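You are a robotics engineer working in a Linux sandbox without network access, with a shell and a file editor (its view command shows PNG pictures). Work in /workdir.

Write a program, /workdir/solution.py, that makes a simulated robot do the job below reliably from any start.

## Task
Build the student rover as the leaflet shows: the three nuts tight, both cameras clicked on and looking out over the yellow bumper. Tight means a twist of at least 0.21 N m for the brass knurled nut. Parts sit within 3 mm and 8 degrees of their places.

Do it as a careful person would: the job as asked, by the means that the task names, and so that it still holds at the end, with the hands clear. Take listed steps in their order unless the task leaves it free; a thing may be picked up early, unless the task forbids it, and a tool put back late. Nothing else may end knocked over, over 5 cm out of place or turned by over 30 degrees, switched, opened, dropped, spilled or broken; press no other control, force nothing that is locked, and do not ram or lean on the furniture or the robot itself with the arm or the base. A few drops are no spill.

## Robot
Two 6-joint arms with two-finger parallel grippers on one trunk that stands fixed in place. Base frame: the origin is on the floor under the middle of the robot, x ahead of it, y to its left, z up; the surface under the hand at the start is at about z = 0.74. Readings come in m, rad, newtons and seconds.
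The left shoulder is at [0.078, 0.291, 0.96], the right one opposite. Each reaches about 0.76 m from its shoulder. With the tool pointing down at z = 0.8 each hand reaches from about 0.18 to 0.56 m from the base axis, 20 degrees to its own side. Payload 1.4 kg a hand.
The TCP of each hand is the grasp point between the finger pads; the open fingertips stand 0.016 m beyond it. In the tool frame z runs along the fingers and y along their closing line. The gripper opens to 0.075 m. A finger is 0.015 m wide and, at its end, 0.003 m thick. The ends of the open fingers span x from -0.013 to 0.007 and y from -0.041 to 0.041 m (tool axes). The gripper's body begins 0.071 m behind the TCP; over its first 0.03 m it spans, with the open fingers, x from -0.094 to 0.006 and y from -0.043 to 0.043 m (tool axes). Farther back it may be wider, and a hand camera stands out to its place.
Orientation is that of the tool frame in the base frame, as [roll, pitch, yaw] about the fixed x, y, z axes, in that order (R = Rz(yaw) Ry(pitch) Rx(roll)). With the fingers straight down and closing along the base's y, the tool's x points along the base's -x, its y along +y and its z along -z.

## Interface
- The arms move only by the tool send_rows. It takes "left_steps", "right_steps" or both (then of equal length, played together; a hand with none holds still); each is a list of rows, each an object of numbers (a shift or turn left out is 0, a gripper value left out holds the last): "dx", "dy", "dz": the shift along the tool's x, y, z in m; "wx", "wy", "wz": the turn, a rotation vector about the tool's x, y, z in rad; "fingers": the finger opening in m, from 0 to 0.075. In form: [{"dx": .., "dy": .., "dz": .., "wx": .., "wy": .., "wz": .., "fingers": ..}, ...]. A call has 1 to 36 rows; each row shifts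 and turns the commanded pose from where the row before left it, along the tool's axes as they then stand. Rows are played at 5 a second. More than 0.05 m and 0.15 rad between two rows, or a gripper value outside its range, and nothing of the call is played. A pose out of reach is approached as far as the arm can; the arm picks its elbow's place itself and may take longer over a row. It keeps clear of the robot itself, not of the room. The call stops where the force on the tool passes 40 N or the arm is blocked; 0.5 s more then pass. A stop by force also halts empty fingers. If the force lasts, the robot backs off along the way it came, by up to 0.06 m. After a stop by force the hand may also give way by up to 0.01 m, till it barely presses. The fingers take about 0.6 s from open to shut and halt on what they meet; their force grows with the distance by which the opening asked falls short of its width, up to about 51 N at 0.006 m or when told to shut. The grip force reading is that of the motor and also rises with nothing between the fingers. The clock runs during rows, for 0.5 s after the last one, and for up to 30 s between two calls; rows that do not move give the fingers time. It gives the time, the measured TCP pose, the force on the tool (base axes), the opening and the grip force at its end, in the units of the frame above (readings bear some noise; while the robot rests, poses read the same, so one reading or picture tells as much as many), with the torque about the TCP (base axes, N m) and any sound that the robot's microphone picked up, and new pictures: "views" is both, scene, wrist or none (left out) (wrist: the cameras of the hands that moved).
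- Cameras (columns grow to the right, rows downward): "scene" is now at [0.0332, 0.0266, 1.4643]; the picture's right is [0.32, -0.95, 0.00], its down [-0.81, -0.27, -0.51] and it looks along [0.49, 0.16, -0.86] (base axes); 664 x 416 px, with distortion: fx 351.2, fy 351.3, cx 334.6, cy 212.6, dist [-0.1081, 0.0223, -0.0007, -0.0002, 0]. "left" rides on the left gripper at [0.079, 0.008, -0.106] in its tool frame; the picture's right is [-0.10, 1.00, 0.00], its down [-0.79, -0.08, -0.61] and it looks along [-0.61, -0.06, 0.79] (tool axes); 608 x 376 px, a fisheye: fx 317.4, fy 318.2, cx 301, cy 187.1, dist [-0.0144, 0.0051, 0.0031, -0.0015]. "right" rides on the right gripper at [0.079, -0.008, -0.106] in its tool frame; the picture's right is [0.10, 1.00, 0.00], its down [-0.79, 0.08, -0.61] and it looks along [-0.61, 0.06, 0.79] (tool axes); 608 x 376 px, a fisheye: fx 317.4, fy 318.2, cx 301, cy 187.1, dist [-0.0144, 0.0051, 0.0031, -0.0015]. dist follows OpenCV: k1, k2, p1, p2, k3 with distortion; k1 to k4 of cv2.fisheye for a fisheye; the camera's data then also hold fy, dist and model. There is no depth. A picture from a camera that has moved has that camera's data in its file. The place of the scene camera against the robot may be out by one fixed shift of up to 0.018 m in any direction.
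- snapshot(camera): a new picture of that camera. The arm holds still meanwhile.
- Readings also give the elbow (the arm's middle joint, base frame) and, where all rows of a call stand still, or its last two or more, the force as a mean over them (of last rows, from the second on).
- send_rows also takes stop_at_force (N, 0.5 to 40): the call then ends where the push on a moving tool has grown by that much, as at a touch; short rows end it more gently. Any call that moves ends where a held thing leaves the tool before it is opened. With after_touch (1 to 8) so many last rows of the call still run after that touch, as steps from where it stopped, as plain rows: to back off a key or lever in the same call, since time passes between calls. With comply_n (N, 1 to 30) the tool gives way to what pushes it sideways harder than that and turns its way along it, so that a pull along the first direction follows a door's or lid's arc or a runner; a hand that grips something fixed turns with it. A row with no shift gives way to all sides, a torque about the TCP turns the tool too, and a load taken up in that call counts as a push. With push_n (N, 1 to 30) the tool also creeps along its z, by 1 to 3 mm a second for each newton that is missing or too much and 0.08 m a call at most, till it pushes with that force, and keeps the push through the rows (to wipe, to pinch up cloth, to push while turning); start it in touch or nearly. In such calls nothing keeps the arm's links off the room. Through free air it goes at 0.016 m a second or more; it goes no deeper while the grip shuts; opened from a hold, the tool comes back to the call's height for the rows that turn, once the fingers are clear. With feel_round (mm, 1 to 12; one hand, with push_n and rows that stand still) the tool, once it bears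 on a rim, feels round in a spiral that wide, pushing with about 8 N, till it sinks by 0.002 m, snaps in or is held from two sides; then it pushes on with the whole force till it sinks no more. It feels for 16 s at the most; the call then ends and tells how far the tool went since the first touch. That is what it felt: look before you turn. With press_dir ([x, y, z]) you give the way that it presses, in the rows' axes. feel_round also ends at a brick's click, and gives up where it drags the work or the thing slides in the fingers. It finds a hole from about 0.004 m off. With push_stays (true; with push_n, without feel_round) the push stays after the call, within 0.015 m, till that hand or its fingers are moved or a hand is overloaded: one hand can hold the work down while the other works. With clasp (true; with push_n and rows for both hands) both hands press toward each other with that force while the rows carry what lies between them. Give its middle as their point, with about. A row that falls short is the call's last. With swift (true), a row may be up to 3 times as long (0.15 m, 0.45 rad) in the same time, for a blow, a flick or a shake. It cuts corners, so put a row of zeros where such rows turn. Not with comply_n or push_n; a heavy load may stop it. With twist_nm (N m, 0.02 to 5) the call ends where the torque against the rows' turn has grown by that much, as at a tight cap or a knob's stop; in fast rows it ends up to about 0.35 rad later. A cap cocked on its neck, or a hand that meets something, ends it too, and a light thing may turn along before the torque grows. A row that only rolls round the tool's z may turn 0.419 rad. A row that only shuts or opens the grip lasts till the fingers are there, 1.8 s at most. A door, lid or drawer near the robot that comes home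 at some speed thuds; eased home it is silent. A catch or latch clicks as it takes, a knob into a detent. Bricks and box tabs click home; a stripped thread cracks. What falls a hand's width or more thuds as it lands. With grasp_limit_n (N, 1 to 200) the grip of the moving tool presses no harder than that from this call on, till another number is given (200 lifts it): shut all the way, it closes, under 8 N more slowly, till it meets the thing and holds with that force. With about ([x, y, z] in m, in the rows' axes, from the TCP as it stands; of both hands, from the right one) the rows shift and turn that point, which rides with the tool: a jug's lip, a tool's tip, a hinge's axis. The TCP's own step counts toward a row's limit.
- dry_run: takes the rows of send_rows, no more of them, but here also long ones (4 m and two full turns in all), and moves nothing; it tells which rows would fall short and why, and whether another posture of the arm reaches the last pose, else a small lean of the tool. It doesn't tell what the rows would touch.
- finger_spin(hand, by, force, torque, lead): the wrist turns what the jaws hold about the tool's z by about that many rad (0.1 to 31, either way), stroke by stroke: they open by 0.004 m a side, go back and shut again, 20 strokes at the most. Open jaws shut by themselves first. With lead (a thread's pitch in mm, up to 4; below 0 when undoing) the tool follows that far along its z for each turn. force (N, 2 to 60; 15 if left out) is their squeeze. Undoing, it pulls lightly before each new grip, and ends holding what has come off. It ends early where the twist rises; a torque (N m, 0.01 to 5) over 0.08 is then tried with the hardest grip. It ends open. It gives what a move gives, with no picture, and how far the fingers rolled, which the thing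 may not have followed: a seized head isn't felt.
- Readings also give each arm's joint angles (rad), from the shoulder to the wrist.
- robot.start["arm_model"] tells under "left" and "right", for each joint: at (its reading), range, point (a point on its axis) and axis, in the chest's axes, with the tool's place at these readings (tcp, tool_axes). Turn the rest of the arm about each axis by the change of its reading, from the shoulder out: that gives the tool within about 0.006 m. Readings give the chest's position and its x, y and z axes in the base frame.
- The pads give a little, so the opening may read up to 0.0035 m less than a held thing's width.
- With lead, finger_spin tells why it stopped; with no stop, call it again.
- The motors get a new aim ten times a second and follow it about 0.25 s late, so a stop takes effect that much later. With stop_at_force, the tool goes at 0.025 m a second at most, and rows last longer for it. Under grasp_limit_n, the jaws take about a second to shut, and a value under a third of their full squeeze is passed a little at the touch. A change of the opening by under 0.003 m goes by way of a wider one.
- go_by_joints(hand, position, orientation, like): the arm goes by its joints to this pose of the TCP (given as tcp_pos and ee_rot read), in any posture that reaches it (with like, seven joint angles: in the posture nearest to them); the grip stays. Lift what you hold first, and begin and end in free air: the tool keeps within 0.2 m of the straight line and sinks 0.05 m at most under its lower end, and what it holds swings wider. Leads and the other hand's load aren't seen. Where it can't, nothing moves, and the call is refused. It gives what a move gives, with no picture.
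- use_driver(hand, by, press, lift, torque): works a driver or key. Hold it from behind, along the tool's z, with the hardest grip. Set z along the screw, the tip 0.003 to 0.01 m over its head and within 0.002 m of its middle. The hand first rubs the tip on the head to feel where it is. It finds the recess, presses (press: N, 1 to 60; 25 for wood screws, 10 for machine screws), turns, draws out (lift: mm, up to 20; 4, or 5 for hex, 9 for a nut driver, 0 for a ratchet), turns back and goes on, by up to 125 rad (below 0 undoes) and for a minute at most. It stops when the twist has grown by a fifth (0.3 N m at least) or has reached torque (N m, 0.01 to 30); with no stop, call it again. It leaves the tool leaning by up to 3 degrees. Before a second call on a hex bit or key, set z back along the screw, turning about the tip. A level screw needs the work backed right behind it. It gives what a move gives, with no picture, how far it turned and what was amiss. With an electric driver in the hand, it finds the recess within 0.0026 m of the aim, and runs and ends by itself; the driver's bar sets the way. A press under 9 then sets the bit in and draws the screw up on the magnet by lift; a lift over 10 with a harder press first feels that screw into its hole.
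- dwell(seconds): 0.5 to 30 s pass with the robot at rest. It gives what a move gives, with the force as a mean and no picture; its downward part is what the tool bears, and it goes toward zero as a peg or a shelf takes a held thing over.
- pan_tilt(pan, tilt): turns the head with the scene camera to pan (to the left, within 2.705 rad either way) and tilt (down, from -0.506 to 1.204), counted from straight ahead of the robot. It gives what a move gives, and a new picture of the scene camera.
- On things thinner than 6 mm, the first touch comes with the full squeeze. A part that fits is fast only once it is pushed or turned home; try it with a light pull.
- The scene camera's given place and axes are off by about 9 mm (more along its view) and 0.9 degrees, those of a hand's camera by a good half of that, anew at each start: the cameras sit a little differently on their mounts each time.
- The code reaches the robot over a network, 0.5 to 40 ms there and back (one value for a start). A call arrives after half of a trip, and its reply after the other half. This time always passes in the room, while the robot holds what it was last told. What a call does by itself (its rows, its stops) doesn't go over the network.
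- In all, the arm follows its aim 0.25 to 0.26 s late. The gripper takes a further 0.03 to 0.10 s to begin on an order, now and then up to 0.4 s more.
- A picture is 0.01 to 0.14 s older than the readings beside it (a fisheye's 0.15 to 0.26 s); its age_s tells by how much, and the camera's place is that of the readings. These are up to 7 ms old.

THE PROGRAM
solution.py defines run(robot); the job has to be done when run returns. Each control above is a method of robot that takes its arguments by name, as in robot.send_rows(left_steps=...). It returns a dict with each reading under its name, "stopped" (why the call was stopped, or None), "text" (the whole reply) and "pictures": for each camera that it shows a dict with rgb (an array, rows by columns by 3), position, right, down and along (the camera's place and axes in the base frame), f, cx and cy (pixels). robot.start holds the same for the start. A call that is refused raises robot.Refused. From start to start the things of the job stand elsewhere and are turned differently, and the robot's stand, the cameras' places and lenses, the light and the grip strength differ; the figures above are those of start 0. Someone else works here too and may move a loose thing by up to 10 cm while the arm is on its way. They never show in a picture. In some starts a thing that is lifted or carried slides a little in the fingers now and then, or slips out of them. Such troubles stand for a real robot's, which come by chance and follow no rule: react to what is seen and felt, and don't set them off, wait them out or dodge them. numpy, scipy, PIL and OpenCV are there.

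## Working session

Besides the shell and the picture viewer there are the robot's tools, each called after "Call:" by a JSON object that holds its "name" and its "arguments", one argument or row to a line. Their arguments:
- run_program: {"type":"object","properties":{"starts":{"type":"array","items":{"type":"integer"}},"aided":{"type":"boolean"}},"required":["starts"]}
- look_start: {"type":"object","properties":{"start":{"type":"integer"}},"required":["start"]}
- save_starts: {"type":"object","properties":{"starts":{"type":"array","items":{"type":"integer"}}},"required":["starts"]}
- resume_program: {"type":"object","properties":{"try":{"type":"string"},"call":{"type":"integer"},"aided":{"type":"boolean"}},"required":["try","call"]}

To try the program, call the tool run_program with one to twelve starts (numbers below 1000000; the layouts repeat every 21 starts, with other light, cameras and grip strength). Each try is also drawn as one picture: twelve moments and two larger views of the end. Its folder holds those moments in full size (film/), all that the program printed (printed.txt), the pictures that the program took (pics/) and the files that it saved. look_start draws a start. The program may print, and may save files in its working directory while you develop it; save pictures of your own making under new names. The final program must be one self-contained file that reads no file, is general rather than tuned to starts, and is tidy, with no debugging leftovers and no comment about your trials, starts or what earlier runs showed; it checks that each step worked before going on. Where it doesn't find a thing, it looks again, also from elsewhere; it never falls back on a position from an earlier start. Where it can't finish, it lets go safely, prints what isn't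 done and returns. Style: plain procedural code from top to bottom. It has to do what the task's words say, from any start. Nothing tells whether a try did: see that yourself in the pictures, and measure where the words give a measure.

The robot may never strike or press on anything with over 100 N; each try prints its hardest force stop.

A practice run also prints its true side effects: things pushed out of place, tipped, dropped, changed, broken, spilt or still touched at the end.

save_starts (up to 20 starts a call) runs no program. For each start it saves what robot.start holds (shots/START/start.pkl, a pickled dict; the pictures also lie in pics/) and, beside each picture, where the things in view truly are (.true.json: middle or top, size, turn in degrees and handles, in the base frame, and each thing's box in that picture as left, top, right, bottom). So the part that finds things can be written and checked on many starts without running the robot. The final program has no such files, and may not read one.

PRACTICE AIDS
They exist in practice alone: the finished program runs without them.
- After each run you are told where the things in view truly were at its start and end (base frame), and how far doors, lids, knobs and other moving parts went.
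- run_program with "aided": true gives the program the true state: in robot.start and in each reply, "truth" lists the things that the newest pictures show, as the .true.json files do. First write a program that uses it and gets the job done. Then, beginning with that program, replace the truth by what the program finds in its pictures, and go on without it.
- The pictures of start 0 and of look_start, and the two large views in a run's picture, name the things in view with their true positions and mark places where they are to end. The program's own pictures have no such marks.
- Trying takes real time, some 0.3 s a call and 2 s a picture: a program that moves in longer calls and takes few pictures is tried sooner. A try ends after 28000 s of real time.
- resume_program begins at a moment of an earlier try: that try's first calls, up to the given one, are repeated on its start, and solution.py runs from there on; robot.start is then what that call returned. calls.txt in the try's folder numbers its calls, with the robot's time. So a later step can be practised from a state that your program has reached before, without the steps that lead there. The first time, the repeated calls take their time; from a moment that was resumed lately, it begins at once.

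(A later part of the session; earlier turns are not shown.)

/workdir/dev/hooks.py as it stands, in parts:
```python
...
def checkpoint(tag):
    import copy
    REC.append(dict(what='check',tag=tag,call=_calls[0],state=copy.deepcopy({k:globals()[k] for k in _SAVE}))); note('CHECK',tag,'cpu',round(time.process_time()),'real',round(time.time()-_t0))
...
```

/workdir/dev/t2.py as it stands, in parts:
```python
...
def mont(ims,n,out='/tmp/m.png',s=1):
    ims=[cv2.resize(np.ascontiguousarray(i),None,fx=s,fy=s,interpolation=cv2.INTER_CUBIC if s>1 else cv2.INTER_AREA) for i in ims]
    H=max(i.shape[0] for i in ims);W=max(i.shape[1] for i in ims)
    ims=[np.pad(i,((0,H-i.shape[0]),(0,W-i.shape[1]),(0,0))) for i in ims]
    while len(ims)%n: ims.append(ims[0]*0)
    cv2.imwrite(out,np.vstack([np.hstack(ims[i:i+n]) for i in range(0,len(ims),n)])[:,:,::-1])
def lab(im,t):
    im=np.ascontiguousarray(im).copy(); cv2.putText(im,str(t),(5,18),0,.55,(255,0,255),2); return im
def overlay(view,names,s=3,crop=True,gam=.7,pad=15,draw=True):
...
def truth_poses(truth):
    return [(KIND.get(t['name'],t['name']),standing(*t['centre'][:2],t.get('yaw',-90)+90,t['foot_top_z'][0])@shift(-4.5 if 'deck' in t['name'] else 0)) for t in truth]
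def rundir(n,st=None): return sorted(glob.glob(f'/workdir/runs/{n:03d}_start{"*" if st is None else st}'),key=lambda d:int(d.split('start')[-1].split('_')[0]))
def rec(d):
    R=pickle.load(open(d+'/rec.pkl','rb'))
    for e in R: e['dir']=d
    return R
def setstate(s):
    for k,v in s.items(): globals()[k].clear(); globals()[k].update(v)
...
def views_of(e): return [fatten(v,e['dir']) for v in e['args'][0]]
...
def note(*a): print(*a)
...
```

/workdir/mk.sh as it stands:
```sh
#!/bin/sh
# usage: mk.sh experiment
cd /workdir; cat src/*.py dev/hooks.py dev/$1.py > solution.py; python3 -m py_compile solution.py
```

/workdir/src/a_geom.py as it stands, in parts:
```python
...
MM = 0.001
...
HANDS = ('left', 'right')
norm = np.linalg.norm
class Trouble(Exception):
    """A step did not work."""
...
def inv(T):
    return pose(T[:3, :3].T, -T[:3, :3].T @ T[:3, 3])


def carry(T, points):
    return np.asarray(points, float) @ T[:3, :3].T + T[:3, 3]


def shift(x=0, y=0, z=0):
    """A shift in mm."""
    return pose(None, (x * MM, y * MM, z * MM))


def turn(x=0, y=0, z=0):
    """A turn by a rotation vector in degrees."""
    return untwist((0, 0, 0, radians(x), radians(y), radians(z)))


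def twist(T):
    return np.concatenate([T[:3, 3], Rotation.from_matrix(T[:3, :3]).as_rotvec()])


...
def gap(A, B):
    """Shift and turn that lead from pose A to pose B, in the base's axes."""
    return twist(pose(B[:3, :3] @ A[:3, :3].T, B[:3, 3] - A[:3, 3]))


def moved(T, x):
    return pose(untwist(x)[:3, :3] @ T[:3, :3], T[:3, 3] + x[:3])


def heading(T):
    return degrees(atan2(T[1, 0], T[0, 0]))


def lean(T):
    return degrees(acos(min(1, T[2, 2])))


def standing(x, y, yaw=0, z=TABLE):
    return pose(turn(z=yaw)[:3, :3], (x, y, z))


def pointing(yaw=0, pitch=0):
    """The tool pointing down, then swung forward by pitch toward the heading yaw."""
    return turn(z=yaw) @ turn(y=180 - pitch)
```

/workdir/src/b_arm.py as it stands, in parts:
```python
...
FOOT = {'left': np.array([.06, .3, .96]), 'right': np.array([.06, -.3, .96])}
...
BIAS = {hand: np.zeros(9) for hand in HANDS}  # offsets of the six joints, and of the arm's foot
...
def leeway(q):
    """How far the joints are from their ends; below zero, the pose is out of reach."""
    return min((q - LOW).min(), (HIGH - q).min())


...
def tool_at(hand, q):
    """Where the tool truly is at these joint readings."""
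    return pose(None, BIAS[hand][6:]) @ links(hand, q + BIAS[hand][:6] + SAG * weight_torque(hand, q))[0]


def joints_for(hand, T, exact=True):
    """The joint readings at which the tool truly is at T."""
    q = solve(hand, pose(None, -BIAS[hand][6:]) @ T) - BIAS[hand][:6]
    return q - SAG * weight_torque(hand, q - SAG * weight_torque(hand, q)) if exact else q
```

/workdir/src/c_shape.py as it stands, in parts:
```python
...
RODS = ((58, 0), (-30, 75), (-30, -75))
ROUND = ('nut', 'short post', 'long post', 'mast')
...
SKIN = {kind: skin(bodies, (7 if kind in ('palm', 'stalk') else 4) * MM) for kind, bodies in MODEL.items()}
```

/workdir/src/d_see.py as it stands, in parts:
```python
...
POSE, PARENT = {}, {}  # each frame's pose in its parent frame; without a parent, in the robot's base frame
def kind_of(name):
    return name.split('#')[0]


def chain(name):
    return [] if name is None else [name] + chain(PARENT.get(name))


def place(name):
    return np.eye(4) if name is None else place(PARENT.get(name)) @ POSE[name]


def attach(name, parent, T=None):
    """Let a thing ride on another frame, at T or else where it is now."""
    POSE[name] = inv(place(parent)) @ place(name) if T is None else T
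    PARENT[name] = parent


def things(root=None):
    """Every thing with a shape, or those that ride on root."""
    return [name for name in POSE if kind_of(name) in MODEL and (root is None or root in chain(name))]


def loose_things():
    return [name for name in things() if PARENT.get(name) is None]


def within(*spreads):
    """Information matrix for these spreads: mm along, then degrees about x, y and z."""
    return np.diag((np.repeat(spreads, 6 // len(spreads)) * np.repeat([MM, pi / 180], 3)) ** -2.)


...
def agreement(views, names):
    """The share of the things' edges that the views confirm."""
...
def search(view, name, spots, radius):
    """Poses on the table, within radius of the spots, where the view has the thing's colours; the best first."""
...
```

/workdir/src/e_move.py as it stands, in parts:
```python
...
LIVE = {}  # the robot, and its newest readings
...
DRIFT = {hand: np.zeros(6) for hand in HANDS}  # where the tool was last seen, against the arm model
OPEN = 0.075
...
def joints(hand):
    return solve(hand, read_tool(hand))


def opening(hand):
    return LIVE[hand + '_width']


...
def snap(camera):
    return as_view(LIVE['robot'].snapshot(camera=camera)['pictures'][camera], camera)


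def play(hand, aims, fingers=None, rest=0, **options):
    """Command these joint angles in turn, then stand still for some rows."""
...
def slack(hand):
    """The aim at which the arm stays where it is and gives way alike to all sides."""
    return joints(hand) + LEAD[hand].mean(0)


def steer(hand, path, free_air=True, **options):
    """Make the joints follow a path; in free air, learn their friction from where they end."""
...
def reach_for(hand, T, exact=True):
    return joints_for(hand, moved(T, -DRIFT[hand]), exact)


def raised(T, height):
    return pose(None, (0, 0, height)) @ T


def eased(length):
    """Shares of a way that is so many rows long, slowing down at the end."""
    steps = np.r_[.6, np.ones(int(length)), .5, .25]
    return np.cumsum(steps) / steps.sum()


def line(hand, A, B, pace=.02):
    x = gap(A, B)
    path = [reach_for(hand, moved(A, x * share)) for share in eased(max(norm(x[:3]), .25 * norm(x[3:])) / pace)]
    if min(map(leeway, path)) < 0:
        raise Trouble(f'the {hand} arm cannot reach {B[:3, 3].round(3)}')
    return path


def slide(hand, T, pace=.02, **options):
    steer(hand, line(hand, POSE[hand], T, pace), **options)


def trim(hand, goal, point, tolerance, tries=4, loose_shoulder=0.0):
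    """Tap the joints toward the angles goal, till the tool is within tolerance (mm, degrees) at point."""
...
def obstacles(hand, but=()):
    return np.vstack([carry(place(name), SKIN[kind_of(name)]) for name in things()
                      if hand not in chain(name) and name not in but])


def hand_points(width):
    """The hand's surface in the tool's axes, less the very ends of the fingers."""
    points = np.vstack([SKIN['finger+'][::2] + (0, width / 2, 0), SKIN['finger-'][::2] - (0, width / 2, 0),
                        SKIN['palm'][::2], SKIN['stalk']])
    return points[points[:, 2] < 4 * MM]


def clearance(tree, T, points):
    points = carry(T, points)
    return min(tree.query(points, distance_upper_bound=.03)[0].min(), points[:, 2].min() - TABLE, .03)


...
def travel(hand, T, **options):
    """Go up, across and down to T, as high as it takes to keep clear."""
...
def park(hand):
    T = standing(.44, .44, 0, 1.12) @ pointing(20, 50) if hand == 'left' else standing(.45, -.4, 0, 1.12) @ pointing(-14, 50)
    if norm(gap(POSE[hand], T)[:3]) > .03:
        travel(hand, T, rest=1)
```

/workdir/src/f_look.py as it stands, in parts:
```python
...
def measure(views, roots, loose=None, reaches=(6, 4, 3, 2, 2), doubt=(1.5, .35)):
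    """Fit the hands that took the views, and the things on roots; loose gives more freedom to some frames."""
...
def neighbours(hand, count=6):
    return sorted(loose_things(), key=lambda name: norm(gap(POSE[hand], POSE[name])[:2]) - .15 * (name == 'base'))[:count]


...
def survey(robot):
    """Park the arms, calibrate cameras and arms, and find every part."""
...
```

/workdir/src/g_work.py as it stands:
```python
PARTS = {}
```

View /tmp/m.png

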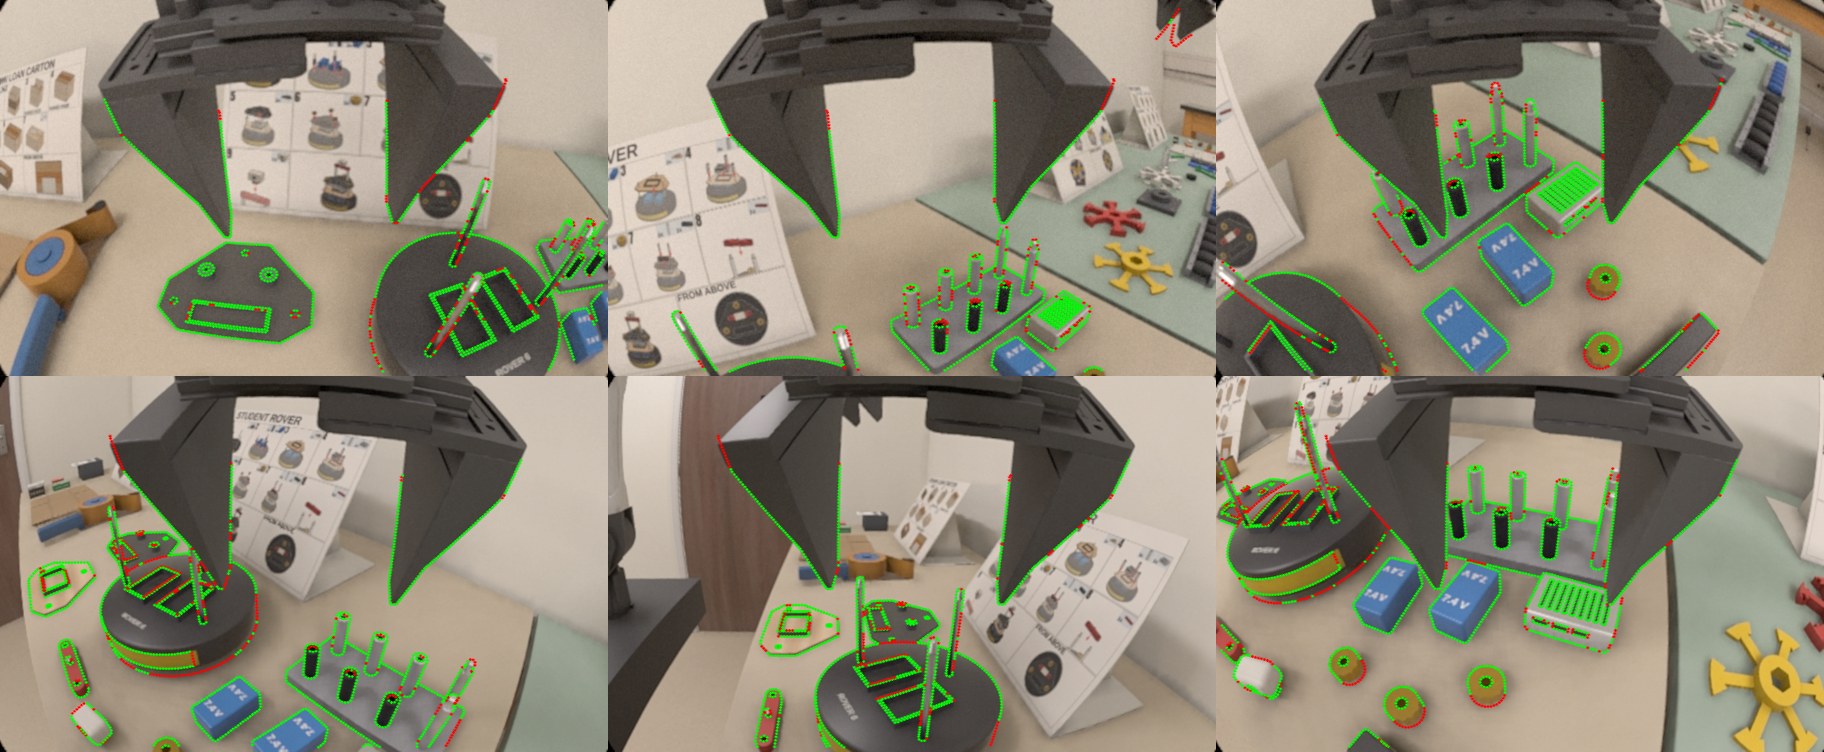

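```bash
cd /workdir; cat > src/g_plan.py <<'E'


# ---------------------------------------------------------------- choosing grips

LOOSE, SQUARE = (.35, .35, 1.5, 1.5, 1.5, 15), (.35, .35, 1.5, 1, 1, .5)
# grips: where the TCP goes, the tool's headings and the part's width there
# entry: how high over its seat the part first meets the rover; tolerance: how well it is lined up there
PARTS = {
    'short post': dict(grips=[((0, 0, 28), (0,), 15.6)], entry=116, tolerance=LOOSE),
    'long post': dict(grips=[((0, 0, 38), (0,), 15.6)], entry=70, tolerance=LOOSE),
    'mast': dict(grips=[((0, 0, 58), (0,), 12.6)], entry=12, tolerance=LOOSE),
    'nut': dict(grips=[((0, 0, 21), (0,), 27)], entry=9, tolerance=LOOSE),
    'battery': dict(grips=[((x, 0, 30), (0,), 34) for x in (-18, 0, 10, 18)] + [((0, 0, 30), (90, -90), 66)],
                    entry=10.6, tolerance=SQUARE),
    'computer': dict(grips=[((0, y, 30), (90, -90), 48) for y in (0, 15, -15)], entry=11, tolerance=SQUARE),
    'plywood deck': dict(grips=[((-7.5, 0, 24), (90, -90), 55)], entry=76, tolerance=(.35, .35, 1.5, .7, .7, .3)),
    'top deck': dict(grips=[((14, y, 25), range(-90, 91, 15), 20) for y in (40, -40)], entry=15,
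                     tolerance=(.35, .35, 1.5, .7, .7, .3)),
    'black camera': dict(grips=[((0, 0, 25), (90, -90), 25)], entry=5.6, tolerance=SQUARE),
    'crossbar': dict(grips=[((0, 0, 19), (90, -90), 20), ((0, 0, 31), range(-45, 46, 15), 8)], entry=12, tolerance=SQUARE),
    'white camera': dict(grips=[((0, 0, 30), (0,), 40)], entry=8.4, tolerance=(.35, .35, 1.5, 1.5, 1.5, 1.5))}


def spins(kind, T):
    return [T @ turn(z=angle) for angle in range(0, 360, 10 if kind in ROUND else 360)]


def grips(kind):
    """Each way to hold a part: how awkward it is, the tool's pose in the part's frame, and the width."""
    for point, headings, width in PARTS[kind]['grips']:
        for yaw, pitch in itertools.product(headings, range(0, 61, 5)):
            tips = shift(*point) @ shift(z=-10) @ pointing(yaw, pitch)
            yield (pitch / 45) ** 2 + hypot(*point[:2]) / 40 + (width > 60), tips @ shift(z=-10), width * MM


def gape(width):
    return min(OPEN, width + .024)


def easiest(hand, tools, rise, tree, points):
    """The cost and the index of that tool pose which the arm holds with most ease and room, and can rise from."""
    costs, best = [], (np.inf, None)
    for index, T in enumerate(tools):
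        low = joints_for(hand, T, False)
        if leeway(low) > .08:
            margin = min(min(leeway(q), q[2] - .5) for q in (low, joints_for(hand, raised(T, rise), False)))
            if margin > .08:
                costs.append((3 * max(0, .35 - margin) + .5 * abs(low[4]) + .2 * abs(low[5]), index))
    for cost, index in sorted(costs):
        if cost < best[0]:
            free = clearance(tree, tools[index], points)
            if free > .0035:
                best = min(best, (cost + (.008 / free) ** 2, index), key=lambda one: one[0])
    return best


def ways_to_put(hand, name, goal, entry=0):
    """For each grip: its cost with setting the part down at goal, and the part's pose there."""
    kind, points = kind_of(name), obstacles(hand, [name])
    if kind in ROUND:
        points = points[norm(points[:, :2] - goal[:2, 3], axis=1) > .006]
    tree, goals, drop = cKDTree(points), spins(kind, goal), .04 * (kind == 'short post')
    for awkward, grip, width in grips(kind):
        cost, index = easiest(hand, [raised(T, drop) @ grip for T in goals], entry * MM + .012 - drop, tree,
                              hand_points(width + .005))
        yield awkward + cost, goals[index or 0]


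def best_grip(hand, name, start, ways):
    """The best way to take the part from start: cost, the tool's pose, the width, and the part's poses at both ends."""
    kind, best = kind_of(name), (np.inf,)
    tree, starts = cKDTree(obstacles(hand, [name])), spins(kind, start)
    for (putting, goal), (_, grip, width) in sorted(zip(ways, grips(kind)), key=lambda one: one[0][0]):
        if putting < best[0]:
            cost, index = easiest(hand, [T @ grip for T in starts], .045, tree, hand_points(gape(width)))
            if putting + cost < best[0]:
                best = putting + cost, grip, width, starts[index], goal
    return best


STEPS = (
    [(f'short post#{i}', shift(*RODS[i], 55)) for i in range(3)]
    + [('battery#0', shift(-12, 32, 55)), ('battery#1', shift(-12, -32, 55)), ('plywood deck', shift(z=95))]
    + [(f'long post#{i}', shift(*RODS[i], 101)) for i in range(3)]
    + [('computer', shift(-7.5, 0, 101)), ('top deck', shift(z=156))]
    + [(f'nut#{i}', shift(*RODS[i], 162)) for i in range(3)]
    + [('black camera', shift(-43.6, 0, 162)), ('mast#0', shift(14, 40, 164)), ('mast#1', shift(14, -40, 164)),
       ('crossbar', shift(14, 0, 246)), ('white camera', shift(14, 0, 259.6))])
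E
rm src/g_work.py
cat > /tmp/t.py <<'E'
exec(open('dev/t2.py').read())
s=rec(rundir(10,0)[0])[-2]['state']
import copy
def tj(st):
    j=json.load(open(glob.glob(f'shots/{st}/pics/*scene*.true.json')[0])); return j if isinstance(j,list) else list(j.values())[-1]
t0=time.time()
for st in range(21):
    setstate(copy.deepcopy(s)); BIAS['left']=np.zeros(9); nb=0
    for k,T in truth_poses(tj(st)):
        if k in('base','plywood deck','top deck','computer','crossbar'): POSE[k]=T
        if k=='battery': POSE[f'battery#{nb}']=T; nb+=1
    out=[]
    for n,seat in STEPS:
        ways=list(ways_to_put('left',n,place('base')@seat,PARTS[kind_of(n)]['entry']))
        b=best_grip('left',n,place(n),ways)
        out.append(('  --  ' if min(w[0] for w in ways)<99 else '  XX  ') if b[0]>99 else f'{min(b[0],9.9):.1f}/{180-lean(b[1]):02.0f}')
        out[-1]+='w' if b[0]<99 and (b[2]>.06 or n=='crossbar' and b[2]>.015) else ' '
        attach(n,'base',seat)
    print(f'{st:2d}',''.join(out))
print(time.time()-t0)
E
python3 /tmp/t.py
```

```text
 0 0.8/25 0.8/30 0.9/35   --     --   2.4/05 1.1/35 1.1/40 1.3/45 2.5/35 1.8/15 0.8/20 0.6/10 0.8/15 1.5/00 1.2/45 1.7/55 1.0/25 1.3/30 
 1 0.7/25 0.8/30 0.9/35 2.9/00w  --   2.5/05 0.9/35 1.1/40 1.2/45 2.0/30 1.6/15 0.8/20 0.6/10 0.8/15 1.2/00 1.2/45 1.7/55 0.8/30 1.2/30 
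 2 0.7/25 0.7/30 0.9/35   --     --   2.4/05 1.0/35 1.1/40 1.2/45 3.4/30 1.6/15 0.8/20 0.6/10 0.8/15 1.3/00 1.2/45 1.7/55 0.9/25 1.3/30 
 3 0.7/25 0.8/30 0.9/35 3.0/00w  --   2.3/05 0.9/35 1.1/40 1.2/45 2.3/30 1.5/15 0.8/20 0.6/10 0.7/10 1.1/00 1.2/45 1.7/55 0.8/25 1.1/30 
 4 0.7/25 0.8/30 0.9/35 3.8/00w  --   2.3/05 1.1/35 1.1/40 1.3/45 2.0/30 1.5/15 0.8/20 0.6/10 0.7/10 1.1/00 1.2/45 1.7/55 0.8/25 1.1/30 
 5 0.8/25 0.7/30 0.9/35 2.9/00w  --     --   1.1/35 1.1/40 1.2/45 3.1/35 1.7/15 0.8/20 0.6/10 0.8/15   --   1.2/45 1.7/55 0.7/25 1.3/30 
 6 0.7/25 0.8/30 0.9/35 3.1/10w  --   2.2/05 1.0/35 1.1/40 1.2/45 2.0/30 1.5/15 0.8/20 0.6/10 0.7/10 1.1/00 1.2/45 1.7/55 0.8/25 1.2/30 
 7 0.7/25 0.8/30 0.9/35   --   4.0/00w2.2/05 1.0/35 1.1/40 1.3/45 4.1/45 1.5/15 0.8/20 0.6/05 0.7/10 1.0/00 1.2/45 1.7/55 0.8/25 1.2/25 
 8 0.7/25 0.8/30 0.9/35   --   4.0/00w2.5/05 1.2/35 1.1/40 1.3/45 2.8/40 1.6/15 0.9/20 0.6/10 0.9/15 1.2/00 1.2/45 1.7/55 0.9/25 1.2/30 
 9 0.8/25 0.8/30 0.9/35 2.9/00w  --     --   1.0/35 1.1/40 1.3/45 3.4/35 1.8/20 1.0/25 0.6/10 0.9/15   --   1.2/45 1.7/55 1.0/30 1.6/30 
10 0.7/25 0.7/30 0.9/35   --     --   2.2/05 1.1/35 1.1/40 1.2/45 1.8/25 1.6/15 0.8/20 0.6/10 0.7/10 1.0/00 1.2/45 1.7/55 0.8/25 1.2/25 
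11 0.7/25 0.8/30 0.9/35 4.4/15w  --   2.2/05 1.0/35 1.1/40 1.2/45 1.6/25 1.5/15 0.8/20 0.6/10 0.7/10 1.0/00 1.2/45 1.7/55 0.8/25 1.1/25 
12 0.7/25 0.8/30 0.9/35   --     --   2.4/05 1.1/35 1.1/40 1.3/45 2.6/35 1.6/15 0.8/20 0.6/10 0.8/10 1.1/00 1.2/45 1.7/55 1.1/25 1.2/30 
13 0.7/25 0.8/30 0.9/35 2.9/00w  --     XX   1.0/35 1.1/40 1.3/45 5.1/45 1.6/20 1.0/25 0.7/15 0.8/15 1.4/00 1.2/45 1.7/55 0.8/30 1.2/30 
14 0.7/25 0.8/30 0.9/35 4.9/15w  --   2.2/05 1.1/35 1.1/40 1.3/45 2.3/30 1.6/15 0.8/20 0.6/05 0.7/10 1.0/00 1.2/45 1.6/55 0.7/25 1.2/25 
15 0.7/25 0.8/30 0.9/35 3.5/00w3.6/00w2.2/05 1.0/35 1.1/40 1.3/45 2.5/30 1.5/15 0.8/20 0.6/10 0.7/10 1.0/00 1.2/45 1.7/55 0.9/25 1.1/25 
16 0.7/25 0.8/30 0.9/35   --   3.7/00w2.1/05 1.0/35 1.1/40 1.2/45 3.0/40 1.6/15 0.8/20 0.6/10 0.7/10 1.0/00 1.2/45 1.7/55 0.7/25 1.1/25 
17 0.7/25 0.8/30 0.9/35   --     --   2.2/05 1.1/35 1.1/40 1.3/45 2.5/30 1.6/15 0.8/20 0.6/10 0.7/10 1.1/00 1.2/45 1.7/55 0.7/25 1.1/25 
18 0.7/25 0.8/30 0.9/35   --     --   2.3/05 1.1/35 1.1/40 1.2/45   --   1.5/15 0.8/20 0.6/10 0.8/10 1.1/00 1.2/45 1.7/55 0.8/25 1.2/30 
19 0.7/25 0.8/30 0.9/35 2.8/00w  --   4.6/00 1.0/35 1.1/40 1.2/45 1.8/25 1.8/20 1.0/25 0.6/10 0.8/15 1.3/00 1.2/45 1.7/55 0.8/30 1.3/30 
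20 0.7/25 0.8/30 0.9/35 3.1/00w  --   2.4/05 1.1/35 1.1/40 1.3/45 2.5/35 1.6/15 0.8/20 0.6/10 0.8/15 1.2/00 1.2/45 1.7/55 0.8/25 1.2/30 
141.8422076702118
```

```bash
cd /workdir; sed -i "s/for angle in range(0, 360, 10 if kind in ROUND else 360)/for angle in range(0, 360, 10 if kind in ROUND else 180 if kind in ('battery', 'crossbar') else 360)/" src/g_plan.py
cat > src/h_work.py <<'E'


# ---------------------------------------------------------------- picking and putting

def root_of(name):
    return chain(name)[-1]


def pick(hand, name, grip, width, start):
    spin = inv(place(name)) @ start
    travel(hand, raised(start @ grip, .04), fingers=OPEN, rest=2)
    roots = neighbours(hand)
    for height in (.022, 0):
        view = snap(hand)
        measure([view], roots, reaches=(9, 7, 5, 3, 2, 2))
        note('pick look', name, agreement([view], [name]), DRIFT[hand] * 1e3)
        T = raised(place(name) @ spin @ grip, height)
        slide(hand, T, .012, fingers=OPEN if height else gape(width), rest=1)
        trim(hand, reach_for(hand, T), T[:3, 3], (1.5, 1.5, 4, 3, 3, 4) if height else (.8, .8, 1.2, 1.2, 1.2, 3))
    note('at grip', gap(T, POSE[hand]) * 1e3)
    play(hand, [slack(hand)], fingers=width + .003, rest=1)
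    play(hand, [], fingers=0, rest=4)
    view = snap(hand)
    attach(name, None)
    measure([view], set(roots + [name]), {name: within(1.5, 1.5, .1, .7, .7, 3)})
    note('gripped', opening(hand) * 1e3, LIVE[hand + '_gripper_force'], agreement([view], [name]), twist(inv(spin @ grip) @ inv(place(name)) @ POSE[hand]) * 1e3)
    attach('grip#' + hand, hand, shift(z=8))
    attach(name, 'grip#' + hand)
    POSE[name] = POSE[name] @ spin
    slide(hand, raised(POSE[hand], .04), .012, free_air=False)


def in_hand(hand, name):
    return inv(POSE[hand]) @ place(name)


def look_at_load(hand, name, roots):
    POSE['grip#' + hand] = shift(z=8)
    views = [snap(hand)] + [snap(other) for other in LIVE.get('watching', ())]
    measure(views, roots + [name], {'grip#' + hand: within(.7, .3, .7, .5, 1, .5)}, (9, 7, 5, 3, 2, 2))
    note('load', agreement(views, [name]), agreement(views, ['base']), twist(shift(z=-8) @ POSE['grip#' + hand]) * 1e3)
    return views


def let_go(hand, name, width, parent):
    play(hand, [slack(hand)], rest=1)
    play(hand, [], fingers=min(OPEN, width + .012), rest=3)
    attach(name, parent)


def put(hand, name, goal, width):
    part, seat = PARTS[kind_of(name)], inv(place('base')) @ goal

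    def tool(height):
        return place('base') @ seat @ shift(z=height) @ inv(in_hand(hand, name))

    def off():
        return gap(place('base') @ seat @ shift(z=part['entry']), place(name)) * 1e3

    travel(hand, tool(part['entry'] + 14), rest=2)
    if OBSERVE:
        travel('right', standing(*POSE['base'][:2, 3], 0, .97) @ shift(-90, -230) @ pointing(66, 35), rest=1)
        LIVE['watching'] = ['right']
    for attempt in range(4):
        for count in range(7):
            look_at_load(hand, name, ['base'])
            touch = reach_for(hand, tool(part['entry']))
            down = np.eye(6)[1] * MM / (norm((goal[:3, 3] - FOOT[hand])[:2]) - .02)
            note('hover', count, off(), (touch - 5 * down - joints(hand)) * 1e3)
            if count == 0:
                steer(hand, [joints(hand) * (1 - s) + (touch - 6 * down) * s for s in eased(1)])
            if trim(hand, touch - 5 * down, place(name)[:3, 3], part['tolerance'], 3, .005) == 0 and count:
                break
            play(hand, [], rest=1)
        start = joints(hand)
        start[1] = touch[1]
        path = [start + down * mm for mm in (-2, 0, 2)]
        T = moved(tool_at(hand, path[-1]), DRIFT[hand])
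        steer(hand, path + line(hand, T, raised(T, -.009), .005), free_air=False, rest=2)
        note('engage', off(), LIVE[hand + '_contact_force'])
        look_at_load(hand, name, ['base'])
        note('ENGAGE', name, attempt, off())
        if off()[2] < -4 or kind_of(name) == 'nut':
            break
        slide(hand, tool(part['entry'] + 12), .008, free_air=False, rest=2)
    else:
        raise Trouble('did not go in')
    if kind_of(name) == 'nut':
        return
    lowest = max(0, 171 - 55 - in_hand(hand, name)[2, 3] / MM - 52 / -POSE[hand][2, 2]) if kind_of(name) == 'short post' else -2
    slide(hand, tool(lowest), .008, free_air=False, rest=2)
    note('down', off(), LIVE[hand + '_contact_force'], LIVE.get('sound'))
    look_at_load(hand, name, ['base'])
    let_go(hand, name, width, 'base')
    POSE[name] = seat
    slide(hand, raised(POSE[hand], .03) @ shift(z=-15), .012, free_air=False, rest=1)
    views = [snap(hand)] + [snap(other) for other in LIVE.get('watching', ())]
    measure(views, ['base'], {name: within(1, 1, 3, 1, 1, 1)})
    note('SEATED', name, agreement(views, [name]), twist(inv(seat) @ POSE[name]) * 1e3)
    POSE[name] = seat
    LIVE['watching'] = []
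    park('right')


def set_down(hand, name, spot, width):
    travel(hand, raised(spot @ inv(in_hand(hand, name)), .025), rest=2)
    look_at_load(hand, name, neighbours(hand))
    slide(hand, raised(spot @ inv(in_hand(hand, name)), -.003), .008, free_air=False)
    let_go(hand, name, width, None)
    POSE[name] = standing(*POSE[name][:2, 3], heading(POSE[name]))
    slide(hand, raised(POSE[hand], .04), .012, free_air=False)


def bring_near(name, ways):
    """Move a part to a free spot from which the left hand can take it to its place."""
    kind, tree = kind_of(name), cKDTree(np.vstack([carry(place(other), SKIN[kind_of(other)])[:, :2] for other in loose_things() if other != name]))
    spots = [standing(x, y, yaw) for x in np.arange(.31, .47, .03) for y in np.arange(-.08, .5, .03) for yaw in range(-90, 91, 30)]
    spots = [T for T in spots if tree.query(carry(T, SKIN[kind][::5])[:, :2])[0].min() > .022]
    spots.sort(key=lambda T: norm(T[:2, 3] - (.35, .12)) + abs(heading(T) + 30) / 2000)
    best, count = (np.inf,), 0
    for T in spots:
        onward = best_grip('left', name, T, ways)[0]
        for hand in HANDS if onward < best[0] else ():
            way = best_grip(hand, name, place(name), list(ways_to_put(hand, name, T, 20)))
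            if onward + way[0] < best[0]:
                best = onward + way[0], hand, way
        count += best[0] < np.inf
        if count > 8:
            break
    _, hand, (_, grip, width, start, spot) = best
    note('bring', name, hand, best[0], 180 - lean(grip), spot[:2, 3], heading(spot))
    park(HANDS[hand == 'left'])
    pick(hand, name, grip, width, start)
    set_down(hand, name, spot, width)
    park('right')


def install(name, seat):
    ways = list(ways_to_put('left', name, place('base') @ seat, PARTS[kind_of(name)]['entry']))
    if best_grip('left', name, place(name), ways)[0] > min(way[0] for way in ways) + 3:
        bring_near(name, ways)
    cost, grip, width, start, goal = best_grip('left', name, place(name), ways)
    note('PLAN', name, cost, 180 - lean(grip), heading(start @ grip @ turn(y=180)), heading(goal @ grip @ turn(y=180)))
    pick('left', name, grip, width, start)
    checkpoint('picked ' + name)
    put('left', name, goal, width)
    checkpoint('put ' + name)
E
cat > dev/x1.py <<'E'
OBSERVE=True
def experiment(robot):
    survey(robot); checkpoint('survey')
    for name,seat in STEPS[:12]: install(name,seat)
E
./mk.sh x1
```

```text
(no output)
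```

Call:
{"name": "run_program", "arguments": {
  "starts": [3,6],
  "aided": true
}}

```text
start 3: the program ran to its end; ended at 651 s after 613 calls; force stops 0; side effects: rt computer is still touched; picture: runs/011_start3/film.png
truly, at the start (base frame, m): round drive base middle [0.483, 0.229, 0.826], turned -98.0 degrees; blue battery pack middle [0.462, 0.056, 0.755], turned -105.0 degrees; blue battery pack middle [0.441, -0.004, 0.755], turned -91.0 degrees; short black post middle [0.534, 0.02, 0.774], turned -90.0 degrees; long silver post middle [0.586, 0.02, 0.782], turned -90.0 degrees; short black post middle [0.534, -0.03, 0.774], turned -90.0 degrees; long silver post middle [0.586, -0.03, 0.782], turned -90.0 degrees; short black post middle [0.534, -0.08, 0.774], turned -90.0 degrees; long silver post middle [0.586, -0.08, 0.782], turned -90.0 degrees; plywood deck middle [0.354, 0.489, 0.748], turned -88.0 degrees; mini computer middle [0.462, -0.101, 0.754], turned -84.0 degrees; black top deck middle [0.539, 0.475, 0.75], turned -90.0 degrees; mast rod middle [0.534, -0.13, 0.789], turned -90.0 degrees; mast rod middle [0.586, -0.13, 0.789], turned -90.0 degrees; red crossbar middle [0.299, 0.262, 0.751], turned -70.0 degrees; brass knurled nut middle [0.383, 0.068, 0.748], turned 159.0 degrees
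truly, at the end (base frame, m): round drive base middle [0.483, 0.229, 0.826], turned -98.0 degrees; blue battery pack middle [0.467, 0.2, 0.81], turned 82.0 degrees; long silver post middle [0.541, 0.221, 0.869], turned -68.0 degrees; long silver post middle [0.464, 0.308, 0.869], turned -58.0 degrees; short black post middle [0.444, 0.159, 0.815], turned -68.0 degrees; long silver post middle [0.444, 0.159, 0.868], turned -67.0 degrees; plywood deck middle [0.488, 0.229, 0.844], turned -98.0 degrees; mini computer middle [0.472, 0.218, 0.869], turned -98.0 degrees; black top deck middle [0.539, 0.475, 0.75], turned -90.0 degrees; mast rod middle [0.534, -0.13, 0.789], turned -90.0 degrees; mast rod middle [0.586, -0.13, 0.789], turned -90.0 degrees; red crossbar middle [0.299, 0.262, 0.751], turned -70.0 degrees; brass knurled nut middle [0.383, 0.068, 0.748], turned 159.0 degrees; brass knurled nut middle [0.284, 0.064, 0.748], turned 157.0 degrees; brass knurled nut middle [0.327, -0.103, 0.748], turned -179.0 degrees; stereo camera middle [0.28, -0.018, 0.753], turned -85.0 degrees
ent call last):
  File "solution.py", line 1169, in run
    try: experiment(_Robot(robot))
         ~~~~~~~~~~^^^^^^^^^^^^^^^
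  File "solution.py", line 1175, in experiment
    for name,seat in STEPS[:12]: install(name,seat)
                                 ~~~~~~~^^^^^^^^^^^
  File "solution.py", line 1124, in install
    put('left', name, goal, width)
    ~~~^^^^^^^^^^^^^^^^^^^^^^^^^^^
  File "solution.py", line 1065, in put
    raise Trouble('did not go in')
<run_path>.Trouble: did not go in

start 6: the program ran to its end; ended at 350 s after 325 calls; force stops 0; side effects: rt battery is still touched; picture: runs/011_start6/film.png
truly, at the start (base frame, m): round drive base middle [0.476, 0.236, 0.826], turned -91.0 degrees; blue battery pack middle [0.515, 0.091, 0.755], turned -89.0 degrees; blue battery pack middle [0.435, 0.034, 0.755], turned -80.0 degrees; short black post middle [0.534, 0.02, 0.774], turned -90.0 degrees; long silver post middle [0.586, 0.02, 0.782], turned -90.0 degrees; short black post middle [0.534, -0.03, 0.774], turned -90.0 degrees; long silver post middle [0.586, -0.03, 0.782], turned -90.0 degrees; short black post middle [0.534, -0.08, 0.774], turned -90.0 degrees; long silver post middle [0.586, -0.08, 0.782], turned -90.0 degrees; plywood deck middle [0.35, 0.472, 0.748], turned -95.0 degrees; mini computer middle [0.455, -0.118, 0.754], turned -80.0 degrees; black top deck middle [0.536, 0.475, 0.75], turned -81.0 degrees; mast rod middle [0.534, -0.13, 0.789], turned -90.0 degrees; mast rod middle [0.586, -0.13, 0.789], turned -90.0 degrees; red crossbar middle [0.298, 0.26, 0.751], turned -87.0 degrees; brass knurled nut middle [0.343, 0.061, 0.748], turned 163.0 degrees
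truly, at the end (base frame, m): round drive base middle [0.476, 0.236, 0.826], turned -91.0 degrees; blue battery pack middle [0.462, 0.209, 0.827], turned 89.0 degrees; blue battery pack middle [0.464, 0.268, 0.81], turned -91.0 degrees; short black post middle [0.534, 0.235, 0.815], turned -60.0 degrees; long silver post middle [0.586, 0.02, 0.782], turned -90.0 degrees; short black post middle [0.446, 0.311, 0.815], turned -51.0 degrees; long silver post middle [0.586, -0.03, 0.782], turned -90.0 degrees; short black post middle [0.445, 0.161, 0.815], turned -76.0 degrees; long silver post middle [0.586, -0.08, 0.782], turned -90.0 degrees; plywood deck middle [0.35, 0.472, 0.748], turned -95.0 degrees; mini computer middle [0.455, -0.118, 0.754], turned -80.0 degrees; black top deck middle [0.536, 0.475, 0.75], turned -81.0 degrees; mast rod middle [0.534, -0.13, 0.789], turned -90.0 degrees; mast rod middle [0.586, -0.13, 0.789], turned -90.0 degrees; red crossbar middle [0.298, 0.26, 0.751], turned -87.0 degrees; brass knurled nut middle [0.343, 0.061, 0.748], turned 163.0 degrees
ent call last):
  File "solution.py", line 1169, in run
    try: experiment(_Robot(robot))
         ~~~~~~~~~~^^^^^^^^^^^^^^^
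  File "solution.py", line 1175, in experiment
    for name,seat in STEPS[:12]: install(name,seat)
                                 ~~~~~~~^^^^^^^^^^^
  File "solution.py", line 1124, in install
    put('left', name, goal, width)
    ~~~^^^^^^^^^^^^^^^^^^^^^^^^^^^
  File "solution.py", line 1065, in put
    raise Trouble('did not go in')
<run_path>.Trouble: did not go in
```

```bash
cd /workdir; wc -l src/*.py | tail -1; cat > /tmp/n.py <<'E'
exec(open('/workdir/dev/t2.py').read())
import re
n,st=int(sys.argv[1]),int(sys.argv[2]); a,b=(int(sys.argv[4]),int(sys.argv[5])) if len(sys.argv)>4 else (0,1e9)
for e in rec(rundir(n,st)[0]):
    if e['what']=='note' and re.search(sys.argv[3],e['text']) and a<=e['call']<=b: print(e['call'],re.sub(r'\[ ','[',re.sub(' +',' ',re.sub(r'\[[^\]]*\]',lambda m:re.sub(r'(\.\d)\d',r'\1',m.group(0)),e['text']))))
E
cp /tmp/n.py dev/n.py; python3 dev/n.py 11 3 . 0 66; python3 dev/n.py 11 3 'ENGAGE|SEATED|PLAN|bring|end|down' 66 999;  python3 dev/n.py 11 6 'ENGAGE|bring|end'
```

```text
 1125 total
23 CHECK survey cpu 16 real 68
23 PLAN short post#0 0.71 25.0 -29.72 -7.57
25 pick look short post#0 0.9 [-0.5 -0.3 0.3 2.0 0.8 -1.2]
27 pick look short post#0 0.88 [-0.4 -0.8 0.5 4.9 -4. -0.1]
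30 at grip [0.1 -0.0 0.3 1.8 -4.5 -1.1]
33 gripped 15.0 60.4 0.76 [0.5 -0.1 0.5 -3.4 0.3 0.9 ]
34 CHECK picked short post#0 cpu 16 real 85
38 load 0.78 0.64 [-0.0 0.0 0.1 1.6 -2.0 -0.8]
38 hover 0 [-1.9 -1.6 8.5 5.9 10.6 3.7] [6.4 -16.6 46.3 -52.2 8. 7.5]
45 load 0.79 0.64 [-0.0 0.0 0.1 2.4 -3.1 -1.1]
45 hover 1 [0.9 0.3 4.4 3.3 -10.4 5.6] [1.5 -2.7 2.4 -0.5 7.6 4.4 ]
51 load 0.77 0.64 [-0.0 0.0 0.1 2.0 -1.5 -1. ]
51 hover 2 [0.8 0.1 4.8 2.2 -11.4 12.4 ] [2.1 -1.4 1.9 -0.3 9.9 11.3]
55 load 0.79 0.64 [-0.0 0.0 0.1 2.2 -1.6 -1.1 ]
55 hover 3 [0.3 -0.1 5.1 -0.5 -9.5 19.3 ] [2.1 -1.3 3.1 -3.2 10.1 18.9]
56 engage [-0.5 0.3 -10.9 3.4 6.7 21.7] [0.5, -0.3, 2.0]
58 load 0.77 0.64 [-0.0 0. 0.2 1.8 -3.5 -0.9]
58 ENGAGE short post#0 0 [-0.2 0.0 -10.9 1.5 1.1 18.6]
59 down [-0.9 -0.1 -83.4 3.0 6.9 0.1] [-0.3, 0.4, 2.9] None
61 load 0.75 0.65 [-0.0 -0.0 0.1 0.6 -4.3 -0.3]
66 SEATED short post#0 0.77 [-0.0 0.1 -0.5 -2.4 -1.9 -0.3]
66 SEATED short post#0 0.77 [-0.0 0.1 -0.5 -2.4 -1.9 -0.3]
67 PLAN short post#1 0.77 30.0 -39.74 2.48
97 ENGAGE short post#1 0 [0.0 0.0 -11.8 -4.2 11.5 11.1]
98 down [-1. 0.1 -87.5 -0.3 1.7 -0.3] [0.5, 0.0, 2.0] None
105 SEATED short post#1 0.6 [0.1 0.2 -0.1 -4.0 0.9 -0.5 ]
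106 PLAN short post#2 0.93 35.0 -39.7 -17.52
143 ENGAGE short post#2 0 [-0.3 0.3 -12.0 2.0 11.9 0.9]
144 down [-0.5 0.4 -90.4 2.1 4.8 4.6] [0.1, 0.6, 2.8] None
151 SEATED short post#2 0.68 [0.2 0.0 0.3 -4.2 -2.7 -0.8]
152 PLAN battery#0 2.94 5.0 -90.21 -97.43
193 ENGAGE battery#0 0 [-0.5 0.4 -9.9 -15.2 -4.2 0.5]
194 down [-0.6 -0.5 -9.4 -11.4 -5.9 -0.3] [-7.1, 1.6, 2.5] None
201 SEATED battery#0 0.68 [0.5 -0.3 -0.7 0.6 -0.0 5.3]
202 PLAN battery#1 2.82 0.0 -104.57 82.38
262 ENGAGE battery#1 0 [0.3 -2.7 -9.9 -33.8 -2.5 -1.7]
263 down [0.3 -3.7 -10.2 -24.5 -2.2 0.9] [-4.6, 1.3, 3.1] None
270 SEATED battery#1 0.68 [0.0 -1.1 -1.3 8.7 5.4 -3.8]
271 PLAN plywood deck 2.17 5.0 91.9 82.56
310 ENGAGE plywood deck 0 [-0.2 -0.1 -15.9 -8.1 0.0 -3.4]
311 down [-0.6 0.5 -75.7 -1.8 1.0 -0.4] [-0.9, -0.1, 2.9] None
318 SEATED plywood deck 0.76 [-0.3 0.3 -0.0 0.1 -2.6 0.8]
319 PLAN long post#0 0.95 35.0 -29.72 -7.55
356 ENGAGE long post#0 0 [-0.6 0.2 -7.7 -8.7 -4.7 17.0]
357 down [-0.7 0.5 -69.1 -2.9 -1.8 3.0] [-1.1, 0.1, 4.3] None
364 SEATED long post#0 0.81 [0.3 -0.6 0.2 2.5 -10.8 1.0]
365 PLAN long post#1 1.09 40.0 -29.81 2.57
395 ENGAGE long post#1 0 [0.3 0. -8.3 6.1 2.3 -12.2]
396 down [-0.2 0.1 -69.8 2.7 4.7 1.5] [-1.8, 0.1, 5.6] None
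403 SEATED long post#1 0.76 [-0.0 0.0 0.2 1.8 -7.6 1.4]
404 PLAN long post#2 1.26 45.0 -39.64 -17.41
455 ENGAGE long post#2 0 [0.9 -0.2 -10.1 -0.8 2.2 20.8]
456 down [0.4 0.1 -70.3 0.0 -4.0 6.3] [-3.3, -0.1, 6.6] None
463 SEATED long post#2 0.69 [0.0 -0.1 0.0 2.9 -4.4 -0.7]
464 PLAN computer 2.06 25.0 -82.99 -97.59
508 ENGAGE computer 0 [0.5 0.9 -0.6 -29.8 -16.2 9.8]
542 ENGAGE computer 1 [-0.2 0.6 -0.5 -23.3 -7.4 1.1]
571 ENGAGE computer 2 [-0.2 0.4 -0.3 -18.8 -1.0 -3.9]
612 ENGAGE computer 3 [-0.3 -0.0 0.1 -5.5 4.8 -1.7]
613 CHECK end cpu 49 real 1090
59 ENGAGE short post#0 0 [-0.2 0.0 -10.8 2.4 -4.4 1.5 ]
102 ENGAGE short post#1 0 [-0.7 -0.0 -12.1 3.6 5.3 -8.3]
158 ENGAGE short post#2 0 [-0.0 0.2 -15.0 -0.3 9.0 -4.8]
204 ENGAGE battery#0 0 [-0.3 0.0 -11.1 3.2 -2.2 2.3]
256 ENGAGE battery#1 0 [0.9 -0.5 1.2 -10.9 -6.5 5.6]
283 ENGAGE battery#1 1 [0.1 -0.1 1.1 -17.0 1.1 -8.8]
311 ENGAGE battery#1 2 [0.8 -0.5 1.1 -6.5 -4.1 0.1]
324 ENGAGE battery#1 3 [0.3 -0.0 1.2 -16.9 -2.2 2.4]
325 CHECK end cpu 31 real 581
```

```bash
cd /workdir; cat > dev/v.py <<'E'
# v.py run start calls... : overlays of measure calls
exec(open('/workdir/dev/t2.py').read())
import re
a=[x for x in sys.argv[1:] if '=' not in x]; o=dict(s=2,pad=110,n=4,draw=1,pre=0,gam=.7); o.update({x.split('=')[0]:eval(x.split('=')[1]) for x in sys.argv if '=' in x})
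ims=[]; n,st=int(a[0]),int(a[1]); R=rec(rundir(n,st)[0])
if os.path.exists('/tmp/m.png'): os.remove('/tmp/m.png')
for c in a[2:]:
    if ':' in c: st,c=c.split(':'); R=rec(rundir(n,int(st))[0])
    e=[e for e in R if e['what']=='measure' and e['call']<=int(c)][-1]; setstate(e['before' if o['pre'] else 'after'])
    V=views_of(e); h=V[0]['frame'].split()[0]
    for k,v in enumerate(V):
        z=1 if k==0 else 2
        ims.append(lab(overlay(v,[n for r in e['args'][1] for n in things(r)],o['s']*z,carry(POSE[h],(0,0,.015)) if o['pad'] and h in POSE else False,pad=o['pad']/z,draw=o['draw'],gam=o['gam']),e['call']))
mont(ims,o['n'])
E
python3 dev/n.py 11 3 . 464 508; python3 dev/v.py 11 3 466 470 478 508 6:256 204 n=4
```

```text
464 CHECK put long post#2 cpu 39 real 855
464 PLAN computer 2.06 25.0 -82.99 -97.59
466 pick look computer 0.67 [0.6 0.6 -0.5 3.5 -2.8 0.4]
469 pick look computer 0.64 [-0.7 -1.2 -1.1 3.2 -4.2 -2.3]
474 at grip [-0.6 0.4 -4.5 -0.9 -3.4 5.2]
477 gripped 47.5 59.7 0.61 [4. -1.1 5.9 8.4 -0.5 7.4]
478 CHECK picked computer cpu 39 real 878
482 load 0.55 0.59 [-0.1 -0.8 0.1 6.1 0.3 8.9]
482 hover 0 [-2.6 3.6 9.4 1.1 -5.7 -3.5] [-7.3 11.4 -0.3 -23.0 1.9 -12. ]
489 load 0.54 0.58 [-0.1 -0.5 0.2 1.2 -0.2 3.7]
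489 hover 1 [1.7 -0.7 0.3 -10.1 -16.8 11.1] [-2.6 2.0 -22.9 30.3 -9.0 8.9]
495 load 0.53 0.59 [-0.3 -0.6 0.3 -0.7 -0.6 1.6]
495 hover 2 [0.1 0.5 2.8 -6.5 -22.7 5.6] [-3.5 15.3 -34.1 30.8 -4.8 2.1 ]
499 load 0.53 0.57 [-0.3 -0.6 0.3 -0.9 -0.5 1.2]
499 hover 3 [1.5 0.1 3.4 -6.7 -32.8 2.5] [-2.6 20.1 -39.2 40.3 -4.2 -0.3]
505 load 0.52 0.57 [-0.5 -0.5 0.6 -2.5 -1.2 -0.5]
505 hover 4 [1.1 -0.2 3.6 -8.4 -32.0 5.0] [-2.4 21.8 -41.6 41.6 -6.1 2.6]
506 engage [-0.5 -2.0 -2.7 -26.3 -15.7 9.6 ] [-0.4, 1.0, 9.7]
508 load 0.52 0.59 [0.1 -0.6 -0.2 0.0 -3.3 2.4]
508 ENGAGE computer 0 [0.5 0.9 -0.6 -29.8 -16.2 9.8]
```

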